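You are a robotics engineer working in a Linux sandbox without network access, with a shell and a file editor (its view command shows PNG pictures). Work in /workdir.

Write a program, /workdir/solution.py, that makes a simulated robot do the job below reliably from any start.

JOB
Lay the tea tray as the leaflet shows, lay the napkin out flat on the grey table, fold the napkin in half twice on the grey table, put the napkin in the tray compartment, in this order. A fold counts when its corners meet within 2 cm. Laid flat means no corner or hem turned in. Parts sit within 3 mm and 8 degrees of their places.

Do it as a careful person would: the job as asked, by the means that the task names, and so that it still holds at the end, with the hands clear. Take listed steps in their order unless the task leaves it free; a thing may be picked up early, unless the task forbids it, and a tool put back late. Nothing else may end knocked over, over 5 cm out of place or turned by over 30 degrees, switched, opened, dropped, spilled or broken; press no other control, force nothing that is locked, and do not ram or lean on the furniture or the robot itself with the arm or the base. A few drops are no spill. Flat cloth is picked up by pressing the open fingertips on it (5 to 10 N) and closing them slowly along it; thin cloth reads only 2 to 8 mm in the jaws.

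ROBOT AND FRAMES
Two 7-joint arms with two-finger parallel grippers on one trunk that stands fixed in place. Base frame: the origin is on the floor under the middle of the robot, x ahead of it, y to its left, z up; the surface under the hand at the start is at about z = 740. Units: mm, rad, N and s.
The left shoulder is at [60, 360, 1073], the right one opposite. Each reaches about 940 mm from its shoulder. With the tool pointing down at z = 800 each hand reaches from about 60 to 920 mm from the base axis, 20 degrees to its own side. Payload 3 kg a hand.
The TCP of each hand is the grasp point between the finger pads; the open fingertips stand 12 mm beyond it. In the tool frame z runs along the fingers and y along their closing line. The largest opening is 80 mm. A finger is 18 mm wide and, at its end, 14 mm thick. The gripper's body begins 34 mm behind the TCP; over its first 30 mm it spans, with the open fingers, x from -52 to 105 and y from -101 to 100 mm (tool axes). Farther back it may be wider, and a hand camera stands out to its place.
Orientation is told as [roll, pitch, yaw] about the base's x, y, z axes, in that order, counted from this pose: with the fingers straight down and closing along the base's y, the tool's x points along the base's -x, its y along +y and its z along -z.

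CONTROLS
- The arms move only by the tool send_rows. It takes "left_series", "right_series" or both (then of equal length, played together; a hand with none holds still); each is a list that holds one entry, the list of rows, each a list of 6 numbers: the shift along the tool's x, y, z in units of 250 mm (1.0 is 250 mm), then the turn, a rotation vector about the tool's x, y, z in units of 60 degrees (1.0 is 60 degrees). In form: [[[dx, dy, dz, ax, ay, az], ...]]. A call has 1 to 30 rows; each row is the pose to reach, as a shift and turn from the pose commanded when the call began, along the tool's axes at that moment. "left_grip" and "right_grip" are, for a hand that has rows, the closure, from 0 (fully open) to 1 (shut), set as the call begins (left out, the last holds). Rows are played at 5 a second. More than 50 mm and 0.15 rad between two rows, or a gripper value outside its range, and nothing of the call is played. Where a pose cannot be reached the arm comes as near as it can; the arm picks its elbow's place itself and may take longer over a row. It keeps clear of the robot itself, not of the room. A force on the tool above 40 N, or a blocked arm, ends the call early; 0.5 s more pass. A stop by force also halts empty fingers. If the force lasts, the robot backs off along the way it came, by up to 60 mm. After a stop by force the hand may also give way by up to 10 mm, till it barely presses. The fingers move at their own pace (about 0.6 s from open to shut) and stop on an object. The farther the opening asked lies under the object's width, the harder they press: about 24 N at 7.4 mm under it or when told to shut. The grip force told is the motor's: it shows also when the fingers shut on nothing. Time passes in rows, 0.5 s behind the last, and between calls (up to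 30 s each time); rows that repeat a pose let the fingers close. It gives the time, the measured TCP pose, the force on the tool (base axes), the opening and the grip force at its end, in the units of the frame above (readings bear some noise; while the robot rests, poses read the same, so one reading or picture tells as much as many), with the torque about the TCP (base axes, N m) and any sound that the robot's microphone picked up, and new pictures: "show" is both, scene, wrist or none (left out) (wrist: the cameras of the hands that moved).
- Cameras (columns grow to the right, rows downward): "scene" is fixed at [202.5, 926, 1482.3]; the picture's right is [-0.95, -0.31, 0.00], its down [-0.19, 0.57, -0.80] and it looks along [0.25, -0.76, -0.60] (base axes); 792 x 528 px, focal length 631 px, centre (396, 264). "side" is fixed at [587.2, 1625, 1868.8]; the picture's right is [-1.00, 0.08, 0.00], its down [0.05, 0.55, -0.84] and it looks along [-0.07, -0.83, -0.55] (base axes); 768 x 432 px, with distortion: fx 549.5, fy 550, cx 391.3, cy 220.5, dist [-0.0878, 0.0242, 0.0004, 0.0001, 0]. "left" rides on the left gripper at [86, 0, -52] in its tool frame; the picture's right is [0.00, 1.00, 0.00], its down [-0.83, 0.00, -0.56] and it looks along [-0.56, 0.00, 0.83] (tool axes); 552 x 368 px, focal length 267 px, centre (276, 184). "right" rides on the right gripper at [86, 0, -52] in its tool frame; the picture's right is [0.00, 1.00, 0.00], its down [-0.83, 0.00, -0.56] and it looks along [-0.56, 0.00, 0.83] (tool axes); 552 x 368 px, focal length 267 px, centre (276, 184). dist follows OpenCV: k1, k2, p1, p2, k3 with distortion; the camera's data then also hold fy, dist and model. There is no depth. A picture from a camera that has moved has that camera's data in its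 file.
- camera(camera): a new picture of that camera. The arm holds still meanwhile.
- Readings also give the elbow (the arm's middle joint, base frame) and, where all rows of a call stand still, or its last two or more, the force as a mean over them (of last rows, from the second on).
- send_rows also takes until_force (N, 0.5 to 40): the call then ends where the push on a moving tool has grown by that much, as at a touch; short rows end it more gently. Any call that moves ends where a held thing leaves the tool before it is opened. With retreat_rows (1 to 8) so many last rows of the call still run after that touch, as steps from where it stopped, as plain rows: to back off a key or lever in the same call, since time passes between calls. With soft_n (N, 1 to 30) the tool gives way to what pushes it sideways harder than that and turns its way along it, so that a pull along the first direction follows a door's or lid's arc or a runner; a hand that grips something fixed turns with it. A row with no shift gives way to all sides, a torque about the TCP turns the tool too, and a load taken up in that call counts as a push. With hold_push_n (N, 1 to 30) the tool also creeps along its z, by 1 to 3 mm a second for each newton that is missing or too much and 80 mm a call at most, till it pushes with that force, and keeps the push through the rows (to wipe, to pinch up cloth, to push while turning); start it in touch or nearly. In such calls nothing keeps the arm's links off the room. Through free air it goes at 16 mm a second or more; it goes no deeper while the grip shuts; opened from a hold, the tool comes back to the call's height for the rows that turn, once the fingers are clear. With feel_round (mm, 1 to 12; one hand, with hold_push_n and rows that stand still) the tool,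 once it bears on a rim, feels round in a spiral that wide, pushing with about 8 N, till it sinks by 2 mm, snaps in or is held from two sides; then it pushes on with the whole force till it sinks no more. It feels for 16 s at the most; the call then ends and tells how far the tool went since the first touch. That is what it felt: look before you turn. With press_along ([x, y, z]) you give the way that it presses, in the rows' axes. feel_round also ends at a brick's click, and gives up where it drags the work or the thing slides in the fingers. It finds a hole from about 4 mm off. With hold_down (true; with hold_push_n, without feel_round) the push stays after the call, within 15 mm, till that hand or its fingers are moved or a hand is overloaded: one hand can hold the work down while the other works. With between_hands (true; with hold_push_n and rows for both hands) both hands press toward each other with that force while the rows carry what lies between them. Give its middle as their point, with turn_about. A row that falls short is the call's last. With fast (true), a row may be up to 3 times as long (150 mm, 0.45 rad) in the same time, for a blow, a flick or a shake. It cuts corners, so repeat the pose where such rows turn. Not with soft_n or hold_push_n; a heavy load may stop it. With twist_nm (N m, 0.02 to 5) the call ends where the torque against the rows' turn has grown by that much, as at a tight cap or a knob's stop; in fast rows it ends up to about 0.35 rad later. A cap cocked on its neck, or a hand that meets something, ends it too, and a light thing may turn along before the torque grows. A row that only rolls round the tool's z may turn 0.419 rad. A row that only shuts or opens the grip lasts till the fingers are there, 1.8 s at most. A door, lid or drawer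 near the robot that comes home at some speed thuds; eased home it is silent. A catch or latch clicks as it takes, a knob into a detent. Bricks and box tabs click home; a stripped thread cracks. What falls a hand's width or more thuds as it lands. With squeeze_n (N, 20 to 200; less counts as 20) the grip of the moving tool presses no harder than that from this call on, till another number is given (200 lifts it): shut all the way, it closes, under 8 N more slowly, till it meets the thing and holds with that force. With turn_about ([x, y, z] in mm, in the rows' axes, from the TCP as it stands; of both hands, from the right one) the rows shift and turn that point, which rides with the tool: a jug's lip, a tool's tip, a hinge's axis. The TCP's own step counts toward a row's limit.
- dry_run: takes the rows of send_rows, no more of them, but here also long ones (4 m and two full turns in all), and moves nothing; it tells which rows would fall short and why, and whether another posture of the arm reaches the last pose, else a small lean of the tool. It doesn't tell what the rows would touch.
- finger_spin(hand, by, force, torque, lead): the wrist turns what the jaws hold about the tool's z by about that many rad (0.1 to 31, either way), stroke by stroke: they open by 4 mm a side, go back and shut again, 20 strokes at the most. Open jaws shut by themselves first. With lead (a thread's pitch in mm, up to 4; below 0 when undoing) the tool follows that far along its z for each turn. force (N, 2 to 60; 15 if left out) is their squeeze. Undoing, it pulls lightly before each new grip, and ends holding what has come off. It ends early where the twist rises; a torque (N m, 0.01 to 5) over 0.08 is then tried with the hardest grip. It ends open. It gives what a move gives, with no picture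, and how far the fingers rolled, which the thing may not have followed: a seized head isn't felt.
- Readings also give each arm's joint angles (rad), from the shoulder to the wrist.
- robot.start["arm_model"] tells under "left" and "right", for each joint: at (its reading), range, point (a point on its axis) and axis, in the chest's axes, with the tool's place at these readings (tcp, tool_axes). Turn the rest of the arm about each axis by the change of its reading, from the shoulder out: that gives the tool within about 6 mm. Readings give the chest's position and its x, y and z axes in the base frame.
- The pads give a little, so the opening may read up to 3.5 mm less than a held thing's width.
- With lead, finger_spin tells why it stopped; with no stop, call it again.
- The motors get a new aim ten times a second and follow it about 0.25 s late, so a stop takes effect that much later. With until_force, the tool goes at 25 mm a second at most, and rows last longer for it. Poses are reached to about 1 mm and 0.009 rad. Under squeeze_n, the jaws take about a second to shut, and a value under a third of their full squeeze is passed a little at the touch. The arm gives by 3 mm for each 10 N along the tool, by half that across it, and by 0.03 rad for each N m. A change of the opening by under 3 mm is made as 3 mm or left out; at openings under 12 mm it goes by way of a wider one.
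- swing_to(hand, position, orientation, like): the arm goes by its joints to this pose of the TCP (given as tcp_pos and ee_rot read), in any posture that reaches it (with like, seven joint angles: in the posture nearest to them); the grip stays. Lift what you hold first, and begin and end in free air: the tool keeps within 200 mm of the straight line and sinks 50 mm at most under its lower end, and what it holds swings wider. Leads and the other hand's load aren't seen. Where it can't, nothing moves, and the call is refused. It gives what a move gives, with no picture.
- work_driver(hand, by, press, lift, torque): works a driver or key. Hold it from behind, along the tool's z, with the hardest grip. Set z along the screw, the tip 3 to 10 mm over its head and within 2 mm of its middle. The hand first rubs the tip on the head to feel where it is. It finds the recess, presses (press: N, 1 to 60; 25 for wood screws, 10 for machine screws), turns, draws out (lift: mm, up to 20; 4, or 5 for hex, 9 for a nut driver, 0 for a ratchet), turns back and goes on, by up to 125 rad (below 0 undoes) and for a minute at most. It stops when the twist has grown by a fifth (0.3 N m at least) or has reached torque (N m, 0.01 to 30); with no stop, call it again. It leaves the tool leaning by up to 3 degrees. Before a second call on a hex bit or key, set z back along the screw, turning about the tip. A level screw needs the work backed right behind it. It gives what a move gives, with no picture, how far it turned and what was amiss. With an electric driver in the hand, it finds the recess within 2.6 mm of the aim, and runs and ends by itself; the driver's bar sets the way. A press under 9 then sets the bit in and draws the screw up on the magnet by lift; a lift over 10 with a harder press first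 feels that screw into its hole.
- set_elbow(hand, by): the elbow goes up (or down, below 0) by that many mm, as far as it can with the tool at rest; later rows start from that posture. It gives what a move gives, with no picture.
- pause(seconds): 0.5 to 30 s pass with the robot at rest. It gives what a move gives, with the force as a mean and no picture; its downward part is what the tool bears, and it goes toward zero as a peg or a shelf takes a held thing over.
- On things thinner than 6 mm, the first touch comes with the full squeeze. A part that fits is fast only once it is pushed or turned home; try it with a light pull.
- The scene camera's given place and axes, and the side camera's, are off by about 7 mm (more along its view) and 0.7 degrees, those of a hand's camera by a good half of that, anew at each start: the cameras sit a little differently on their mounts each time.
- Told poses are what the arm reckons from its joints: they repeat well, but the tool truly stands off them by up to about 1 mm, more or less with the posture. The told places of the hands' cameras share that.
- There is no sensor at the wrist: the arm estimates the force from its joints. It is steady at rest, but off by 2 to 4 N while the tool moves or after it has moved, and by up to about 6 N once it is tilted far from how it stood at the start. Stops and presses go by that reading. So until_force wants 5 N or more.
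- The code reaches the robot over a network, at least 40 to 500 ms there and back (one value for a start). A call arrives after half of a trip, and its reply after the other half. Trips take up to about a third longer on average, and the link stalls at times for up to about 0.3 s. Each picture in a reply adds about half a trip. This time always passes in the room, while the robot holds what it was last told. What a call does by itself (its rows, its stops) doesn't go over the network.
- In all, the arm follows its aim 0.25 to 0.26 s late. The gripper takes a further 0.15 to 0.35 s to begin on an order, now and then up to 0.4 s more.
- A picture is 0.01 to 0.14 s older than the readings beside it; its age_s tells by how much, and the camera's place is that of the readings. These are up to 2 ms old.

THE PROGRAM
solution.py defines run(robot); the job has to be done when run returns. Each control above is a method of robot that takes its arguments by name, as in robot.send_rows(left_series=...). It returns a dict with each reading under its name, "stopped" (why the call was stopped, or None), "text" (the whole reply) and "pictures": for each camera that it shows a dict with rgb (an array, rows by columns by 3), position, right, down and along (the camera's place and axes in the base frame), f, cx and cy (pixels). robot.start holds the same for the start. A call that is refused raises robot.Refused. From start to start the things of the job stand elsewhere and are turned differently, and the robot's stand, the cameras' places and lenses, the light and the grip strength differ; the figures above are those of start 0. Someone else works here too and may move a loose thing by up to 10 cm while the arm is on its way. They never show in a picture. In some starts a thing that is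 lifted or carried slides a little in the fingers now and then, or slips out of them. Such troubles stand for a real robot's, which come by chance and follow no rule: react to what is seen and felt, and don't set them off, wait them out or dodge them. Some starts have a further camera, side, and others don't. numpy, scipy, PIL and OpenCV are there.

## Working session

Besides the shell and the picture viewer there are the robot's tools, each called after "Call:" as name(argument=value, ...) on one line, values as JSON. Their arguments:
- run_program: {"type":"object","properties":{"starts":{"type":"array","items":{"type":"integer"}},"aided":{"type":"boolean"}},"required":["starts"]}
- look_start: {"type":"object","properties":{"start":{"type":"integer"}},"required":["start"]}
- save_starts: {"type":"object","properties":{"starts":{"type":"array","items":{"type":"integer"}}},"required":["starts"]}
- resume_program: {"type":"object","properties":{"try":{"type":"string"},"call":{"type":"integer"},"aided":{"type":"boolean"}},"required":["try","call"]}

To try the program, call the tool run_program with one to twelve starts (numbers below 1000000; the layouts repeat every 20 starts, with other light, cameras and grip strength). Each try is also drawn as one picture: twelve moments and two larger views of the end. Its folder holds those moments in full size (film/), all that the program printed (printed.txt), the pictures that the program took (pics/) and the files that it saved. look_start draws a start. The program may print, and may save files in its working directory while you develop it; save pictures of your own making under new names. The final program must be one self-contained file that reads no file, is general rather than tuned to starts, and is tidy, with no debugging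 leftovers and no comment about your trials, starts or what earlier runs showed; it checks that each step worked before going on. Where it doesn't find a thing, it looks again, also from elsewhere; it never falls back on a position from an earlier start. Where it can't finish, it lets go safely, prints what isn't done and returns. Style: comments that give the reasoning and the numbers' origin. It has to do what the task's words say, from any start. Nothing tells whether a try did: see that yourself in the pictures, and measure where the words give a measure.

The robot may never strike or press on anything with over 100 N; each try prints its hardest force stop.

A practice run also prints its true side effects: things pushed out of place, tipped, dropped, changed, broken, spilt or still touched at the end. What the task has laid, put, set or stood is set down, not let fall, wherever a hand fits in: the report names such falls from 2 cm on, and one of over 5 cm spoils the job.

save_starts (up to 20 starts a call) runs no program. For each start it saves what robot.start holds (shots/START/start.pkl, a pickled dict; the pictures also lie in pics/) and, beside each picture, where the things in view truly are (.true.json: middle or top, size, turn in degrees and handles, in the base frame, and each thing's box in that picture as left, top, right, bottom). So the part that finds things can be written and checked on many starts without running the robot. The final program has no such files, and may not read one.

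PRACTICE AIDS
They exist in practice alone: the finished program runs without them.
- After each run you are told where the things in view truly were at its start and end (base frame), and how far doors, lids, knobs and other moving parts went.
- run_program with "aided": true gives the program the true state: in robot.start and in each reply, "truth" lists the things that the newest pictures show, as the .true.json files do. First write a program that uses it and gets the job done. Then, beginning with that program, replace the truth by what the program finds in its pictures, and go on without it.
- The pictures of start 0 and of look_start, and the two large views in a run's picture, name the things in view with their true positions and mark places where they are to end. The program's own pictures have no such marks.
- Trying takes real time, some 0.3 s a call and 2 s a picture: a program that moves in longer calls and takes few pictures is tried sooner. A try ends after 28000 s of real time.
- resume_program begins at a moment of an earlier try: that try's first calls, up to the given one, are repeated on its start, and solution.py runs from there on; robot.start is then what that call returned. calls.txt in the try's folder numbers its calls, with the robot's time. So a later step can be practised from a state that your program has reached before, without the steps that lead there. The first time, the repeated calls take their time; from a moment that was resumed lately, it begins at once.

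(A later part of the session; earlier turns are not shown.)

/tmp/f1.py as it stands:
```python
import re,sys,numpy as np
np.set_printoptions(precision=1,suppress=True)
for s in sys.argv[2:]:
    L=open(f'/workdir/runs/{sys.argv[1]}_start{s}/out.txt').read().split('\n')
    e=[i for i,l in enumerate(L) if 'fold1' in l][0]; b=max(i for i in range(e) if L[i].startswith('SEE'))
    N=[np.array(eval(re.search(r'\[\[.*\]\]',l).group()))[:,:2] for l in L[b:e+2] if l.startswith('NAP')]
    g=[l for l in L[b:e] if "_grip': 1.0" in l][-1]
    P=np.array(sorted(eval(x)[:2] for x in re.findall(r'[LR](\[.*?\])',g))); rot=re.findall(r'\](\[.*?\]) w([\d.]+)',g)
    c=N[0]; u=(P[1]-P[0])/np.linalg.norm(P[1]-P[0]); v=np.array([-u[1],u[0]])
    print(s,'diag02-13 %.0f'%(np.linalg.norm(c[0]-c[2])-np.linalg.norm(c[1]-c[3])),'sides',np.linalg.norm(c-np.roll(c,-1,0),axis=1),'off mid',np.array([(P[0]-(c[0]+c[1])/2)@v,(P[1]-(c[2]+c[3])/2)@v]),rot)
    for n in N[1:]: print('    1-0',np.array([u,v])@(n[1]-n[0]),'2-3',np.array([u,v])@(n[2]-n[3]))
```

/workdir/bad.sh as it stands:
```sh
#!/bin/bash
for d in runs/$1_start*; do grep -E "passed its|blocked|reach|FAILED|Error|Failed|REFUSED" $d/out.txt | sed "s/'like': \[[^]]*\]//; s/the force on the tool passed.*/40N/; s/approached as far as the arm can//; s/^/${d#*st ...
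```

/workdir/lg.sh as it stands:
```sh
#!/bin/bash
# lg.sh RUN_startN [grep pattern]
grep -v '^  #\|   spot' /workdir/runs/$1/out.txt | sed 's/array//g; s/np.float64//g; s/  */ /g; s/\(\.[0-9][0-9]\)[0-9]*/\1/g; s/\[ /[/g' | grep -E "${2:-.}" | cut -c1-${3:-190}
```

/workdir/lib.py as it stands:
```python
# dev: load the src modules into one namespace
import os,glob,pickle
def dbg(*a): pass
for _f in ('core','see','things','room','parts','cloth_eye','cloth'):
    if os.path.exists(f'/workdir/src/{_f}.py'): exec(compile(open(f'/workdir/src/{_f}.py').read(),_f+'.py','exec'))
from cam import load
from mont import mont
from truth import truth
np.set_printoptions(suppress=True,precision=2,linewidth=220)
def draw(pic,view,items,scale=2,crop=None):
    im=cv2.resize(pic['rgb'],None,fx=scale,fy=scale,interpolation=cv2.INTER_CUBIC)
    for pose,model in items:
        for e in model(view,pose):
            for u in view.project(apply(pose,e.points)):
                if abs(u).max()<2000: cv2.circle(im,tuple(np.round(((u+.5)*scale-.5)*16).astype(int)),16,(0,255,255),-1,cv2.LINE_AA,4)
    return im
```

Call:
run_program(starts=[2,4,13,14,17,18], aided=true)

```text
start 2: the program ran to its end; ended at 579 s after 345 calls; force stops 2, the hardest at 40 N; side effects: none; picture: runs/044_start2/film.png
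truly, at the start (base frame, mm): tea tray middle [515.0, -254.0, 752.0], turned 79.0 degrees; clay teapot middle [615.0, 443.0, 779.0], turned 145.0 degrees; tea infuser middle [436.0, 505.0, 773.0], turned -90.0 degrees; teapot lid middle [485.0, 409.0, 763.0], turned -137.0 degrees; cup saucer middle [383.0, 351.0, 756.0], turned -161.0 degrees; tea cup middle [361.0, 426.0, 769.0], turned -144.0 degrees; napkin middle [503.0, 99.0, 762.0], its own corners [[417.0, 90.0, 741.0], [461.0, 169.0, 741.0], [540.0, 165.0, 741.0], [539.0, -22.0, 741.0]], 25% lying open; grey table top [635.0, 58.0, 740.0], turned 90.0 degrees; tray compartment top [569.0, -265.0, 748.0], turned 79.0 degrees; leaflet middle [841.0, 131.0, 873.0], turned -86.0 degrees; white parts board middle [483.0, 425.0, 744.0], turned -76.0 degrees
truly, at the end (base frame, mm): tea tray middle [515.0, -254.0, 752.0], turned 79.0 degrees; clay teapot middle [615.0, 443.0, 779.0], turned 145.0 degrees; tea infuser middle [436.0, 505.0, 773.0], turned -90.0 degrees; teapot lid middle [485.0, 409.0, 763.0], turned -137.0 degrees; cup saucer middle [383.0, 351.0, 756.0], turned -161.0 degrees; tea cup middle [361.0, 426.0, 769.0], turned -144.0 degrees; napkin middle [565.0, 102.0, 742.0], its own corners [[405.0, -60.0, 741.0], [406.0, 258.0, 741.0], [721.0, 221.0, 746.0], [729.0, -43.0, 741.0]], 91% lying open; grey table top [635.0, 58.0, 740.0], turned 90.0 degrees; tray compartment top [569.0, -265.0, 748.0], turned 79.0 degrees; leaflet middle [841.0, 131.0, 873.0], turned -86.0 degrees; white parts board middle [483.0, 425.0, 744.0], turned -76.0 degrees
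"the napkin does not lie flat")
<run_path>.Failed: the napkin does not lie flat

start 4: the program ran to its end; ended at 368 s after 188 calls; force stops 0; side effects: none; picture: runs/044_start4/film.png
truly, at the start (base frame, mm): tea tray middle [487.0, -267.0, 752.0], turned -155.0 degrees; clay teapot middle [574.0, 445.0, 779.0], turned -70.0 degrees; tea infuser middle [434.0, 510.0, 773.0], turned -89.0 degrees; teapot lid middle [435.0, 426.0, 763.0], turned -89.0 degrees; cup saucer middle [319.0, 388.0, 756.0], turned 29.0 degrees; tea cup middle [351.0, 514.0, 769.0], turned -89.0 degrees; napkin middle [508.0, 66.0, 761.0], its own corners [[414.0, 42.0, 741.0], [453.0, 141.0, 741.0], [524.0, 125.0, 743.0], [541.0, -47.0, 741.0]], 28% lying open; grey table top [585.0, 58.0, 740.0], turned 90.0 degrees; tray compartment top [464.0, -217.0, 748.0], turned -155.0 degrees; leaflet middle [809.0, 93.0, 873.0], turned -90.0 degrees
truly, at the end (base frame, mm): tea tray middle [487.0, -267.0, 752.0], turned -155.0 degrees; clay teapot middle [574.0, 445.0, 779.0], turned -70.0 degrees; tea infuser middle [434.0, 510.0, 773.0], turned -89.0 degrees; teapot lid middle [435.0, 426.0, 763.0], turned -89.0 degrees; cup saucer middle [319.0, 388.0, 756.0], turned 29.0 degrees; tea cup middle [351.0, 514.0, 769.0], turned -89.0 degrees; napkin middle [469.0, -212.0, 752.0], its own corners [[578.0, -254.0, 749.0], [575.0, -252.0, 750.0], [577.0, -235.0, 750.0], [556.0, -249.0, 752.0]], 26% lying open; grey table top [585.0, 58.0, 740.0], turned 90.0 degrees; tray compartment top [464.0, -217.0, 748.0], turned -155.0 degrees; white parts board middle [449.0, 469.0, 744.0], turned -89.0 degrees; leaflet middle [809.0, 93.0, 873.0], turned -90.0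 degrees

start 13: the program ran to its end; ended at 367 s after 182 calls; force stops 0; side effects: none; picture: runs/044_start13/film.png
truly, at the start (base frame, mm): tea tray middle [512.0, -479.0, 752.0], turned 5.0 degrees; clay teapot middle [593.0, 273.0, 776.0], turned 35.0 degrees; tea infuser middle [342.0, 188.0, 773.0], turned 162.0 degrees; teapot lid middle [436.0, 341.0, 761.0], turned -153.0 degrees; cup saucer middle [319.0, 268.0, 756.0], turned -97.0 degrees; tea cup middle [321.0, 371.0, 763.0], turned -172.0 degrees; napkin middle [526.0, -53.0, 757.0], its own corners [[439.0, -66.0, 741.0], [486.0, 32.0, 741.0], [578.0, 22.0, 747.0], [536.0, -169.0, 741.0]], 26% lying open; grey table top [585.0, -92.0, 740.0], turned 90.0 degrees; tray compartment top [516.0, -534.0, 748.0], turned 5.0 degrees; leaflet middle [770.0, -33.0, 873.0], turned -93.0 degrees; white parts board middle [435.0, 242.0, 744.0], turned -95.0 degrees
truly, at the end (base frame, mm): tea tray middle [512.0, -479.0, 752.0], turned 5.0 degrees; clay teapot middle [593.0, 273.0, 776.0], turned 35.0 degrees; tea infuser middle [342.0, 188.0, 773.0], turned 162.0 degrees; teapot lid middle [436.0, 341.0, 761.0], turned -153.0 degrees; cup saucer middle [319.0, 268.0, 756.0], turned -97.0 degrees; tea cup middle [321.0, 371.0, 763.0], turned -172.0 degrees; napkin middle [531.0, -535.0, 752.0], its own corners [[634.0, -603.0, 749.0], [625.0, -599.0, 750.0], [599.0, -611.0, 754.0], [598.0, -590.0, 753.0]], 27% lying open; grey table top [585.0, -92.0, 740.0], turned 90.0 degrees; tray compartment top [516.0, -534.0, 748.0], turned 5.0 degrees; white parts board middle [435.0, 242.0, 744.0], turned -95.0 degrees

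start 14: the program ran to its end; ended at 397 s after 228 calls; force stops 1, the hardest at 40 N; side effects: none; picture: runs/044_start14/film.png
truly, at the start (base frame, mm): tea tray middle [461.0, -254.0, 752.0], turned -140.0 degrees; clay teapot middle [557.0, 378.0, 776.0], turned 45.0 degrees; tea infuser middle [435.0, 451.0, 773.0], turned -4.0 degrees; teapot lid middle [304.0, 462.0, 763.0], turned -14.0 degrees; cup saucer middle [357.0, 383.0, 756.0], turned 85.0 degrees; tea cup middle [306.0, 591.0, 762.0], turned 98.0 degrees; napkin middle [465.0, 148.0, 761.0], its own corners [[376.0, 139.0, 741.0], [393.0, 242.0, 741.0], [484.0, 214.0, 741.0], [492.0, 15.0, 741.0]], 28% lying open; grey table top [585.0, 108.0, 740.0], turned 90.0 degrees; tray compartment top [426.0, -212.0, 748.0], turned -140.0 degrees; leaflet middle [822.0, 89.0, 873.0], turned -90.0 degrees; white parts board middle [437.0, 476.0, 744.0], turned -86.0 degrees
truly, at the end (base frame, mm): tea tray middle [461.0, -254.0, 752.0], turned -140.0 degrees; clay teapot middle [557.0, 378.0, 776.0], turned 45.0 degrees; tea infuser middle [435.0, 451.0, 773.0], turned -4.0 degrees; teapot lid middle [304.0, 462.0, 763.0], turned -14.0 degrees; cup saucer middle [357.0, 383.0, 756.0], turned 85.0 degrees; tea cup middle [306.0, 591.0, 762.0], turned 98.0 degrees; napkin middle [540.0, 132.0, 744.0], its own corners [[557.0, 47.0, 741.0], [611.0, 108.0, 741.0], [641.0, 77.0, 741.0], [615.0, 50.0, 741.0]], 28% lying open; grey table top [585.0, 108.0, 740.0], turned 90.0 degrees; tray compartment top [426.0, -212.0, 748.0], turned -140.0 degrees; white parts board middle [437.0, 476.0, 744.0], turned -86.0 degrees

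start 17: the program ran to its end; ended at 345 s after 181 calls; force stops 1, the hardest at 40 N; side effects: none; picture: runs/044_start17/film.png
truly, at the start (base frame, mm): tea tray middle [471.0, -337.0, 752.0], turned -73.0 degrees; clay teapot middle [577.0, 449.0, 779.0], turned 123.0 degrees; tea infuser middle [450.0, 445.0, 773.0], turned 44.0 degrees; teapot lid middle [533.0, 282.0, 763.0], turned 82.0 degrees; cup saucer middle [298.0, 273.0, 748.0], turned 162.0 degrees; tea cup middle [340.0, 421.0, 769.0], turned -66.0 degrees; napkin middle [511.0, 36.0, 759.0], its own corners [[425.0, 22.0, 741.0], [467.0, 114.0, 741.0], [571.0, 110.0, 741.0], [547.0, -93.0, 741.0]], 25% lying open; grey table top [585.0, 8.0, 740.0], turned 90.0 degrees; tray compartment top [419.0, -353.0, 748.0], turned -73.0 degrees; leaflet middle [752.0, 77.0, 873.0], turned -86.0 degrees; white parts board middle [470.0, 365.0, 744.0], turned -86.0 degrees
truly, at the end (base frame, mm): tea tray middle [471.0, -337.0, 752.0], turned -73.0 degrees; clay teapot middle [577.0, 449.0, 779.0], turned 123.0 degrees; tea infuser middle [450.0, 445.0, 773.0], turned 44.0 degrees; teapot lid middle [533.0, 282.0, 763.0], turned 82.0 degrees; cup saucer middle [298.0, 273.0, 748.0], turned 162.0 degrees; tea cup middle [340.0, 421.0, 769.0], turned -66.0 degrees; napkin middle [455.0, 14.0, 742.0], its own corners [[539.0, -43.0, 741.0], [543.0, -60.0, 741.0], [540.0, -57.0, 742.0], [529.0, -53.0, 745.0]], 27% lying open; grey table top [585.0, 8.0, 740.0], turned 90.0 degrees; tray compartment top [419.0, -353.0, 748.0], turned -73.0 degrees; white parts board middle [470.0, 365.0, 744.0], turned -86.0 degrees

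start 18: the program ran to its end; ended at 583 s after 328 calls; force stops 0; side effects: none; picture: runs/044_start18/film.png
truly, at the start (base frame, mm): tea tray middle [530.0, -303.0, 752.0], turned 163.0 degrees; clay teapot middle [626.0, 449.0, 779.0], turned -149.0 degrees; tea infuser middle [468.0, 487.0, 773.0], turned -1.0 degrees; teapot lid middle [492.0, 337.0, 763.0], turned 88.0 degrees; cup saucer middle [415.0, 356.0, 756.0], turned -87.0 degrees; tea cup middle [337.0, 418.0, 763.0], turned -44.0 degrees; napkin middle [519.0, 101.0, 761.0], its own corners [[427.0, 98.0, 741.0], [463.0, 197.0, 741.0], [544.0, 165.0, 741.0], [595.0, -29.0, 741.0]], 28% lying open; grey table top [635.0, 58.0, 740.0], turned 90.0 degrees; tray compartment top [546.0, -250.0, 748.0], turned 163.0 degrees; leaflet middle [842.0, 113.0, 873.0], turned -84.0 degrees; white parts board middle [510.0, 406.0, 744.0], turned -87.0 degrees
truly, at the end (base frame, mm): tea tray middle [530.0, -303.0, 752.0], turned 163.0 degrees; clay teapot middle [626.0, 449.0, 779.0], turned -149.0 degrees; tea infuser middle [468.0, 487.0, 773.0], turned -1.0 degrees; teapot lid middle [492.0, 337.0, 763.0], turned 88.0 degrees; cup saucer middle [415.0, 356.0, 756.0], turned -87.0 degrees; tea cup middle [337.0, 418.0, 763.0], turned -44.0 degrees; napkin middle [595.0, -257.0, 760.0], its own corners [[609.0, -363.0, 749.0], [648.0, -177.0, 764.0], [733.0, -240.0, 741.0], [591.0, -356.0, 750.0]], 29% lying open; grey table top [635.0, 58.0, 740.0], turned 90.0 degrees; tray compartment top [546.0, -250.0, 748.0], turned 163.0 degrees; white parts board middle [510.0, 406.0, 744.0], turned -87.0 degrees
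```

```bash
cd /workdir; ./bad.sh 044; for s in 2 4 13 14 17 18; do echo "== $s $(grep -c '^DO' runs/044_start$s/out.txt)"; ./lg.sh 044_start$s "AIM|REL" 100; done; python3 /tmp/f1.py 044 2 4 13 14 17 18 | awk 'NR%4==1||NR%4==0' | cut -c1-90; python3 tops.py 044 "" "-5:" 0.42 10
```

```text
14:  #55 send_rows {'hold_push_n': 6}  L[619.9,228.6,755.5][-0.01,0.27,0.39] w0.0 F[-0.7,0.7,1.9] R[643.9,-0.5,755.9][0.0,-0.49,0.55] w0.0 F[0.8,2.3,1.1] t99.1 stopped in row 7 (right hand): 40N
17:  #57 send_rows {'hold_push_n': 6}  L[605.6,142.7,753.3][0.0,0.12,0.16] w0.0 F[-1.9,2.7,2.4] R[357.1,145.2,756.8][0.01,-0.5,0.7] w0.0 F[-1.2,-1.1,-1.8] t105.1 stopped in row 8 (left hand): 40N
2:  #142 send_rows {'hold_push_n': 6}  L[689.4,232.5,753.4][-0.0,-0.12,-0.2] w0.0 F[1.4,-0.3,1.5] R[690.3,-61.0,754.8][-0.0,-0.13,0.78] w0.0 F[-1.2,-1.2,0.8] t249.8 stopped in row 6 (left hand): 40N
2:  #324 send_rows {'hold_push_n': 6}  L[699.2,231.9,755.8][-0.01,-0.13,0.16] w0.0 F[-1.1,-0.9,0.6] R[712.5,-62.9,753.5][-0.0,-0.12,-0.23] w0.0 F[-2.8,-0.6,2.2] t543.5 stopped in row 4 (right hand): 40N
2:    raise Failed("the napkin does not lie flat")
2:<run_path>.Failed: the napkin does not lie flat
== 2 18
== 4 6
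AIM [-0.62, 2.06] None [None, None] 360.0
AIM [-3.21, -1.40] None [None, None] 396.0
REL back [-11, -5, 14, 2] side [12, 5, -11, -6] z [741, 741, 741, 742] max 33 top 760.0
REL back [3, 1, 10, -15] side [9, 6, -9, -5] z [749, 750, 750, 752] max 25 top 778.0
== 13 5
AIM [-1.18, 1.95] None [None, None] 316.0
AIM [-1.35, -2.89] None [None, None] 343.0
REL back [-6, 20, -1, -13] side [8, -26, 5, 13] z [741, 741, 741, 749] max 52 top 762.0
REL back [20, 11, -16, -15] side [4, -1, 9, -12] z [749, 750, 754, 753] max 38 top 775.0
== 14 8
AIM [-0.85, 2.22] None [None, None] 376.0
AIM [-1.77, -2.09] None [None, None] 408.0
REL back [-48, 4, 35, 10] side [25, -38, -7, 20] z [741, 741, 741, 741] max 89 top 769.0
REL back [-53, 28, 31, -6] side [-13, -26, 18, 21] z [741, 741, 741, 741] max 89 top 769.0
== 17 5
AIM [0.02, 1.60] None [None, None] 293.0
AIM [-1.93, -1.30] None [None, None] 320.0
REL back [2, 5, 2, -9] side [-11, 7, 4, -1] z [741, 741, 742, 745] max 18 top 757.0
REL back [-9, 8, 4, -3] side [-4, -3, -1, 8] z [741, 741, 742, 745] max 17 top 757.0
== 18 14
AIM [-0.61, 1.68] None [None, None] 381.0
AIM [-2.26, -2.34] None [None, None] 409.0
REL back [-8, -5, 21, -8] side [21, -29, -16, 23] z [741, 741, 741, 742] max 52 top 772.0
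REL back [-12, -29, 71, -31] side [86, -103, -68, 85] z [749, 764, 741, 750] max 191 top 785.0Traceback (most recent call last):
  File "/tmp/f1.py", line 5, in <module>
    e=[i for i,l in enumerate(L) if 'fold1' in l][0]; b=max(i for i in range(e) if L[i].startswith('SEE'))
      ~~~~~~~~~~~~~~~~~~~~~~~~~~~~~~~~~~~~~~~~~~~^^^
IndexError: list index out of range
```

View /workdir/v/a.jpg

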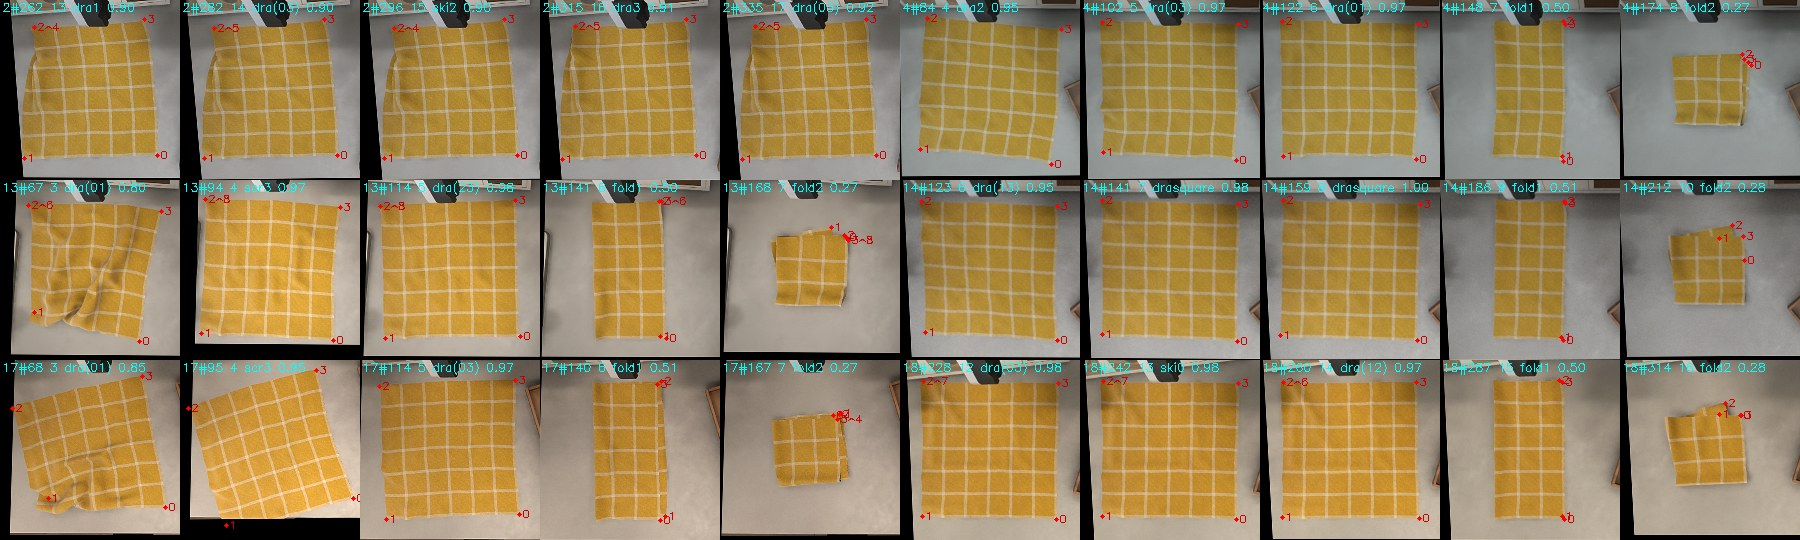

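```bash
cd /workdir; ls; wc -l src/*.py
```

```text
__pycache__
bad.sh
build.sh
cam.py
ds.py
ed.py
lay.py
lg.sh
lib.py
mock.py
mont.py
multi.py
pics
runs
shots
show.py
shown.py
solution.py
src
start0
tops.py
truth.json
truth.py
v
x.sh
zoom.py
   309 src/cloth.py
   113 src/cloth_eye.py
   213 src/core.py
    58 src/dev.py
    10 src/job.py
   259 src/parts.py
   281 src/room.py
   324 src/see.py
   235 src/things.py
    23 src/x0.py
    84 src/x1.py
    44 src/xl.py
  1953 total
```

```bash
cd /workdir; cat src/cloth.py
```

```text
# ---------------------------------------------------------------- handling the napkin

# What a hand is to do on the table: touch `spot` with one of `yaws`, then go through `offsets`, turned by `twists`.
Task = namedtuple("Task", "spot yaws offsets twists")
PINCH_OPENING = 44.0
ANY_YAW = np.radians(np.arange(0, 360, 30))
SKEW = 8.0  # the most that the diagonals may differ: folded, the corners miss each other by half of that
# Hanging cloth is laid down through these points (ahead, height). They keep the hand 135 mm, half the
# napkin less what is in the fingers, from where the hem lands, so that the cloth is always drawn and never pushed.
LANDING = [(-140, 165), (-60, 115), (20, 65), (70, 5)]
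PUSH = 8.0  # the task gives 5 to 10 N
PRESS_FROM = 345.0  # nearer to its shoulder than this an arm is so stiff that a pressing hand bounces


def touching(spot, yaw, lean):
    """The tool's pose at which the fingertips just touch cloth on the table at `spot`."""
    R = attitude(yaw, lean)
    return drawn_back(Pose(at(spot, TABLE + 1.6 + 9 * abs(R[2, 0])), R), TIP)


def fingertips(pose):
    return drawn_back(pose, -TIP).p[:2]


def stroke(spot, shift, yaws=ANY_YAW, twist=0.0, height=0.0):
    return Task(spot, yaws, at(np.linspace(0 * shift, shift, 4), height), np.linspace(0, twist, 4))


def facing(way):
    """The two yaws at which the fingers close across `way`."""
    return bearing(way) + vec(0, np.pi)


class Cloth:
    def __init__(self, room):
        self.room = room
        self.place = None
        self.last = ''

    def choose_place(self, with_board=True):
        """The middle of a clear square for the napkin, well away from the shoulders, and the room round it."""
        room, middles = self.room, self.room.chart.points[::2, ::2].reshape(-1, 2)
        hems = middles[:, None] + np.vstack([np.linspace(*ends, 22) for _, _, ends in sides(vec(1, 1) * NAPKIN / 2)])[:, :2]
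        things = [(room.tray, TRAY_HALF), (room.leaflet, LEAFLET_HALF)] + with_board * [(room.board, BOARD_HALF)]
        margin = np.min([outside(*thing, hems) for thing in things] + [-outside(room.table, TABLE_HALF, hems)], (0, 2))
        reach = norm(hems[:, :, None] - vec(*SHOULDER.values())[:, :2])
        best = np.argmax(np.minimum(margin, 25) + 0.1 * np.minimum(margin, 50) - 0.02 * reach.max((1, 2))
                         + 0.2 * np.minimum(reach.min((1, 2)), PRESS_FROM) - np.maximum(abs(middles[:, 1]), 250))
        return middles[best], margin[best]

    def look(self):
        """The napkin from four places: what stands up hides something else from each."""
        room, views = self.room, []
        for x in (self.place[0] - 180, min(self.place[0] + 50, 560)):
            ahead = self.place[0] + 40 - x  # aimed beyond the middle, which puts the fingers beyond the far hem
            poses = {hand: eye_pose(at(self.place + vec(40, 175 * SIDE[hand]), TABLE), np.hypot(ahead, 370), tilt=np.arctan2(ahead, 370))
                     for hand in HANDS}
            room.move({hand: [pose, pose] for hand, pose in poses.items()}) if views else self.go(poses, 80)
            views += [room.look(hand) for hand in HANDS]
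        return Sheet(views, self.place)

    def go(self, goals, opening):
        """Both hands through free air, in the order that keeps the arms farthest apart; one may have to step aside first."""
        room = self.room
        goals = {hand: goals.get(hand, LOOKOUT[hand]) for hand in HANDS}

        def crowding(legs):
            poses, total = {hand: room.pose(hand) for hand in HANDS}, 0
            for hand, goal in legs:
                for poses[hand] in between(hand, poses[hand], goal, (0.2, 0.4, 0.6, 0.8)):
                    total += 10 + max(100 - arm_gap(poses, 80), 0) ** 2
                poses[hand] = goal
            return total

        plans = [[*aside, (hand, goals[hand]), (other, goals[other])]
                 for hand, other in OTHER.items() for aside in ([], [(other, LOOKOUT[other])])]
        for hand, goal in min(plans, key=crowding):
            room.go(hand, goal, opening=opening)

    def postures(self, hand, task, opening):
        """The ways in which a hand can do a task, each with its merit: upright and at ease is best."""
        obstacles = self.room.obstacles(but="napkin")
        if any(norm(task.spot + offset[:2] - SHOULDER[hand][:2]) < PRESS_FROM for offset in task.offsets if offset[2] == 0):
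            return
        for yaw, pitch in itertools.product(task.yaws, (0, 0.13, -0.13, 0.28, -0.28, 0.5, -0.5)):
            path = [shifted(touching(task.spot, angle, pitch * heading(angle)), offset)
                    for offset, angle in zip(task.offsets, yaw + task.twists)]
            ease = min(comfort(hand, pose) for pose in path + [shifted(path[k], 137 * UP) for k in (0, -1)])
            if ease > 0 and (room := min(clearance(pose, opening, obstacles) for pose in path)) > 6:
                yield min(ease, 0.7) + min(room, 20) / 20 - 4 * pitch ** 2 - 0.05 * yaw_and_lean(hand, path[1])[2], path

    def stance(self, tasks, opening):
        """For one or two tasks, the hands that do them and their paths; None if the arms cannot."""
        plans = []
        for hands in itertools.permutations(HANDS, len(tasks)):
            options = [list(self.postures(hand, task, opening)) for hand, task in zip(hands, tasks)]
            if len(tasks) == 1:
                plans += [(merit, {hands[0]: path}) for merit, path in options[0]]
            elif all(options):
                # Camera and wrist turn away from the other hand, by more and more till the arms are clear.
                aways = [at(unit(way * unit(tasks[0].spot - tasks[1].spot) + vec(0, 0.7 * SIDE[hand])), 0) for hand, way in zip(hands, (1, -1))]
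                for urges in itertools.product((0.2, 1.2, 2.6, 12), repeat=2):
                    chosen = [max(own, key=lambda option: option[0] + away @ option[1][1].R @ vec(0.2, 0, -urge))
                              for own, away, urge in zip(options, aways, urges)]
                    paths = {hand: path for hand, (_, path) in zip(hands, chosen)}
                    gap = min(arm_gap(dict(zip(hands, poses)), opening) for poses in zip(*paths.values()))
                    crossed = max(right.p[1] - left.p[1] for left, right in zip(paths[LEFT], paths[RIGHT]))
                    if gap > 28 and crossed < 170:  # farther crossed, the forearms meet
                        plans.append((sum(map(first, chosen)) + min(gap, 60) / 100, paths))
        return best_of(plans) if plans else None

    def approach(self, paths, opening):
        """To 4 mm above the start of the paths; the fingers get a second to set themselves."""
        self.go({hand: shifted(path[0], 85 * UP) for hand, path in paths.items()}, None)
        if not self.room.move({hand: [shifted(path[0], z * UP) for z in (85, 85, 85, 25, 4)] for hand, path in paths.items()}, opening=opening):
            raise Failed("the hands do not get down to the napkin")

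    def press(self, paths, opening, push):
        room = self.room
        self.approach(paths, opening)
        room.move({hand: shifted(path[0], -2 * UP) for hand, path in paths.items()}, step=2)
        if max(room.force(hand)[2] for hand in paths) > 25:  # 2 mm into the table make 6 N
            raise Failed("something is in the way of the hand")
        for _ in range(3):
            room.rest(paths, 3, hold_push_n=push)
            if all(room.force(hand)[2] > push - 2.5 for hand in paths):
                break

    def pinch(self, paths, opening, push=PUSH):
        self.press(paths, opening, push)
        self.room.rest(paths, 2, opening=0, hold_push_n=push)

    def rise(self):
        """Slowly off the cloth, so that the arm does not spring aside as it is relieved."""
        room = self.room
        if low := {hand: room.pose(hand) for hand in HANDS if room.pose(hand).p[2] < TABLE + 80}:
            room.move({hand: [shifted(pose, z * UP) for z in (1, 2, 3, 4, 6, 15, 45, 90)] for hand, pose in low.items()})

    # ------------------------------------------------------------ laying it flat

    def slide(self, goals, step):
        """Slides the cloth under the fingertips, which grip it far better than the table does."""
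        room = self.room
        room.move({hand: Pose(at(goal.p, room.pose(hand).p[2]), goal.R) for hand, goal in goals.items()}, step, hold_push_n=6)

    def drag(self, paths, opening):
        self.press(paths, opening, 6)
        self.slide({hand: path[-1] for hand, path in paths.items()}, 12)

    def scrape(self, paths, opening):
        """Over the table's edge, where a flap drops from under the cloth, and back, which opens it."""
        [path] = paths.values()
        self.drag(paths, opening)
        self.room.rest(paths, 4, hold_push_n=6)
        self.slide({hand: shifted(path[-1], vec(40, 0, 0)) for hand in paths}, 6)
        # Pushed any farther the cloth would crumple, so it is towed the rest of the way by its far part.
        way = (path[0].p - path[-1].p)[:2] - vec(40, 0)
        if tow := self.stance([stroke(fingertips(path[-1]) + vec(40 + 190, 0), way, facing(way))], opening):
            self.rise()
            self.drag(tow, opening)

    def skim(self, paths, opening):
        """Strokes outward just above the cloth, which catches only what stands up from it."""
        self.approach(paths, opening)
        self.room.move({hand: [path[0], path[0], path[-1]] for hand, path in paths.items()}, step=6)

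    def tweak(self, paths, opening):
        """Pinches up a ridge across a fold, which makes a small flap spring out, and spreads the ridge again."""
        self.pinch(paths, opening)
        self.room.move({hand: [shifted(path[0], z * UP) for z in (25, 25, 4, 1, -1)] for hand, path in paths.items()}, step=10)
        self.room.rest(paths, 3, opening=opening)

    def pulls(self, sheet):
        """Ways to pull one or two corners toward their places: see spread()."""
        tips, inward, sure = map(np.array, zip(*sheet.handles))
        wanted = self.place + DIAGONALS * NAPKIN / 2 - tips
        # A corner is pulled outward, to within 50 degrees: dragged more sideways, it goes under the rest.
        outward = bearing(tips - sheet.middle)
        ways = heading(outward + np.clip(wrap(bearing(wanted) - outward), -0.9, 0.9))
        buried = sure * np.maximum(165 - norm(tips - sheet.middle), 0)  # close to the heap, it would be covered next
        steps = ways * np.clip(np.sum(wanted * ways, 1), buried, 100)[:, None]
        for which in [*itertools.combinations(range(4), 1), *itertools.combinations(range(4), 2)]:
            which = list(which)
            for share in (1, 0.5):
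                shifts, gain = np.zeros((4, 2)), 0
                shifts[which] = share * steps[which]
                if len(which) == 2:
                    (a, b), (new_a, new_b) = tips[which], (tips + shifts)[which]
                    now, then, along = norm(b - a), norm(new_b - new_a), unit(new_b - new_a)
                    # Less cloth lies between corners that are only folds, and a taut diagonal draws up a ridge.
                    doubt = np.sum(1 - sure[which])
                    full = NAPKIN * 2 ** 0.5 - 10 - 35 * doubt if which[1] - which[0] == 2 else NAPKIN + 6 - 20 * doubt
                    span = min(max(then, now + 30), now + 150, max(full, now))
                    slack = abs(span - then) / 2
                    slide = np.clip((wanted - shifts)[which].mean(0) @ along, -slack, slack)
                    shifts[which] += along * (slide + vec(-0.5, 0.5) * (span - then))[:, None]
                    gain = span - now
                gain += 0.3 * np.sum(norm(wanted) - norm(wanted - shifts)) + 5 * share * buried[which].sum()
                new = tips + shifts
                twists = wrap(bearing(unit(np.roll(new, 1, 0) - new) + unit(np.roll(new, -1, 0) - new)) - bearing(inward))
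                twists = np.clip(twists, -norm(shifts) / 70, norm(shifts) / 70)
                yield gain, self.drag, tuple(which), [stroke(sheet.foothold(tips[k]), shifts[k], twist=twists[k]) for k in which], 0

    def remedies(self, sheet, flaws):
        """Ways to mend the worst flaw of each corner and side: see spread().

        Pictures hardly tell a pleat from a flap on top or one beneath, so the remedies for all three take turns.
        """
        table = self.room.table
        if abs(sheet.skew) > SKEW:
            ends = sheet.tips[int(sheet.skew > 0)::2]
            for inset in (20, 60, 100):
                yield min(abs(sheet.skew), 20) - inset / 100, self.drag, "square", [
                    stroke(sheet.foothold(end - inset * way), way * min(abs(sheet.skew) / 4 + 3, 14))
                    for end, way in zip(ends, unit(ends - ends[::-1]))], 0
        for part in range(8):
            own = [flaw for flaw in flaws if round(bearing(flaw.spot - sheet.middle) / (np.pi / 4)) % 8 == part]
            if not own:
                continue
            _, width, spot, outward = max(own, key=lambda flaw: flaw.width)
            if width > 5:
                ends = spot, spot - (NAPKIN - width) * outward
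                yield 10 + width / 2, self.drag, part % 4, [
                    stroke(sheet.foothold(end), way * outward * min(width / 2 + 5, 25)) for end, way in zip(ends, (1, -1))], 0
            hem, _, spot, outward = max(own, key=first)
            if hem <= 7:
                continue
            yield 15 + hem / 2, self.skim, part, [stroke(sheet.foothold(spot - 40 * outward), 70 * outward, facing(outward), height=3)], 0
            way = unit(spot - sheet.middle)
            yield 8 + hem / 2, self.tweak, part, [stroke(sheet.foothold(spot, 28), 0 * way, facing(way))], PINCH_OPENING
            if way[0] < -0.55:
                grip = vec(spot[0] + 65, 0.3 * spot[1] + 0.7 * sheet.middle[1])
                to_edge = local(table, at(grip, TABLE))[0] + TABLE_HALF[0]
                yield 25 + hem / 2, self.scrape, part, [stroke(grip, vec(15 - to_edge, 0), facing(vec(1, 0)))], 80

    def spread(self):
        """Does the most promising thing, looks again, and so on till the napkin lies flat in its place.

        A choice is: its gain (about the mm of cloth it may win), its action, what it is aimed at, its tasks and the opening.
        """
        tried = Counter()
        for _ in range(18):
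            sheet = see(self, self.last)
            flaws = list(sheet.flaws())
            dbg("FLAWS", [(int(f.hem), int(f.width), *f.spot.astype(int).tolist()) for f in sorted(flaws, key=lambda f: -max(f[:2]))[:12:4]], len(flaws))
            astray = norm(self.place + DIAGONALS * NAPKIN / 2 - sheet.tips).max()
            dbg("STATE skew", sheet.skew, "astray", astray)
            if not flaws and sheet.spread > 0.98 and astray < 30 and abs(sheet.skew) < SKEW + 3 * tried[self.drag, "square"]:
                return sheet
            choices = list(self.pulls(sheet)) + (list(self.remedies(sheet, flaws)) if sheet.spread > 0.8 else [])
            # What has not helped yields to the other choices for a while.
            for gain, action, aim, tasks, opening in sorted(choices, key=lambda choice: -choice[0] * 0.35 ** tried[choice[1:3]]):
                if paths := self.stance(tasks, opening):
                    break
                dbg("  nostance", action.__name__, aim, gain)
            else:
                break
            dbg("DO", action.__name__, aim, gain, list(paths), [(t.spot.round().tolist(), t.offsets[-1, :2].round().tolist()) for t in tasks], setattr(self, 'last', action.__name__[:3] + str(aim).replace(', ', '')))
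            tried = Counter({key: count * (0.6 if key[0] == self.drag else 0.85) for key, count in tried.items()})
            tried[action, aim] += 1
            try:
                action(paths, opening)
            except Failed as failure:
                dbg("FAILED", failure)
            self.rise()
        raise Failed("the napkin does not lie flat")

    # ------------------------------------------------------------ folding

    def carry(self, paths):
        """Takes the pinched cloth along the paths and lets go of it at their ends."""
        room = self.room
        room.move({hand: path[1:3] for hand, path in paths.items()}, step=20)
        dbg(pic(room, RIGHT, 'hang'), SPY.nap()[0, 0])
        room.move({hand: path[3:] for hand, path in paths.items()}, step=20)
        room.rest(paths, 2, opening=30)
        self.rise()

    def fold(self, sheet, side, spare, insets, opening, push):
        """Lifts the cloth by both ends of the fold, so that its halves hang together, and lays it down trailing."""
        line = sheet.mirror_line(side, spare)
        depth, way = sheet.chart.read(sheet.depth, line), line[1] - line[0]
        spots = line[depth > insets[0]][0], line[depth > insets[1]][-1]
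        offsets = vec(*(at(ahead * across(way), height) for ahead, height in [(0, 0), (0, 45), (0, 165)] + LANDING))
        paths = self.stance([Task(spot, facing(way), offsets, np.zeros(len(offsets))) for spot in spots], opening)
        if not paths:
            raise Failed("the hands cannot get at the fold")
        self.pinch(paths, opening, push)
        dbg("AIM", [float((fingertips(self.room.pose(h)) - line[0]) @ across(way)) for h in HANDS], setattr(self, 'lead', across(way)), [pic(self.room, h, 'shut') for h in HANDS], SPY.nap()[0, 0])
        self.carry(paths)
        return np.mean([fingertips(path[-1]) for path in paths.values()], 0), across(way)

    def stow(self, sheet, spine, lead):
        room, plans = self.room, []
        spine = spine + across(lead) * ((sheet.middle - spine) @ across(lead))
        goal = apply(room.tray, COMPARTMENT) - at(spine, TABLE)
        for twist in sorted(wrap(bearing(room.tray.R[:, 0]) - bearing(lead)) + np.arange(-2, 3) * np.pi, key=abs):
            landing = [goal + at((ahead - 15) * heading(bearing(lead) + twist), height) for ahead, height in LANDING]
            offsets = vec(0 * UP, 45 * UP, 250 * UP, at(landing[0], 250), *landing) + 0.1 * UP
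            if paths := self.stance([Task(spine, facing(across(lead)), offsets, twist * (np.arange(len(offsets)) > 2))], 50):
                break
        else:
            raise Failed("the hand cannot get from the napkin to the compartment")
        self.approach(paths, 50)
        room.rest(paths, 8, opening=0)
        dbg(pic(room, RIGHT, 'gripped'))
        self.carry(paths)
```

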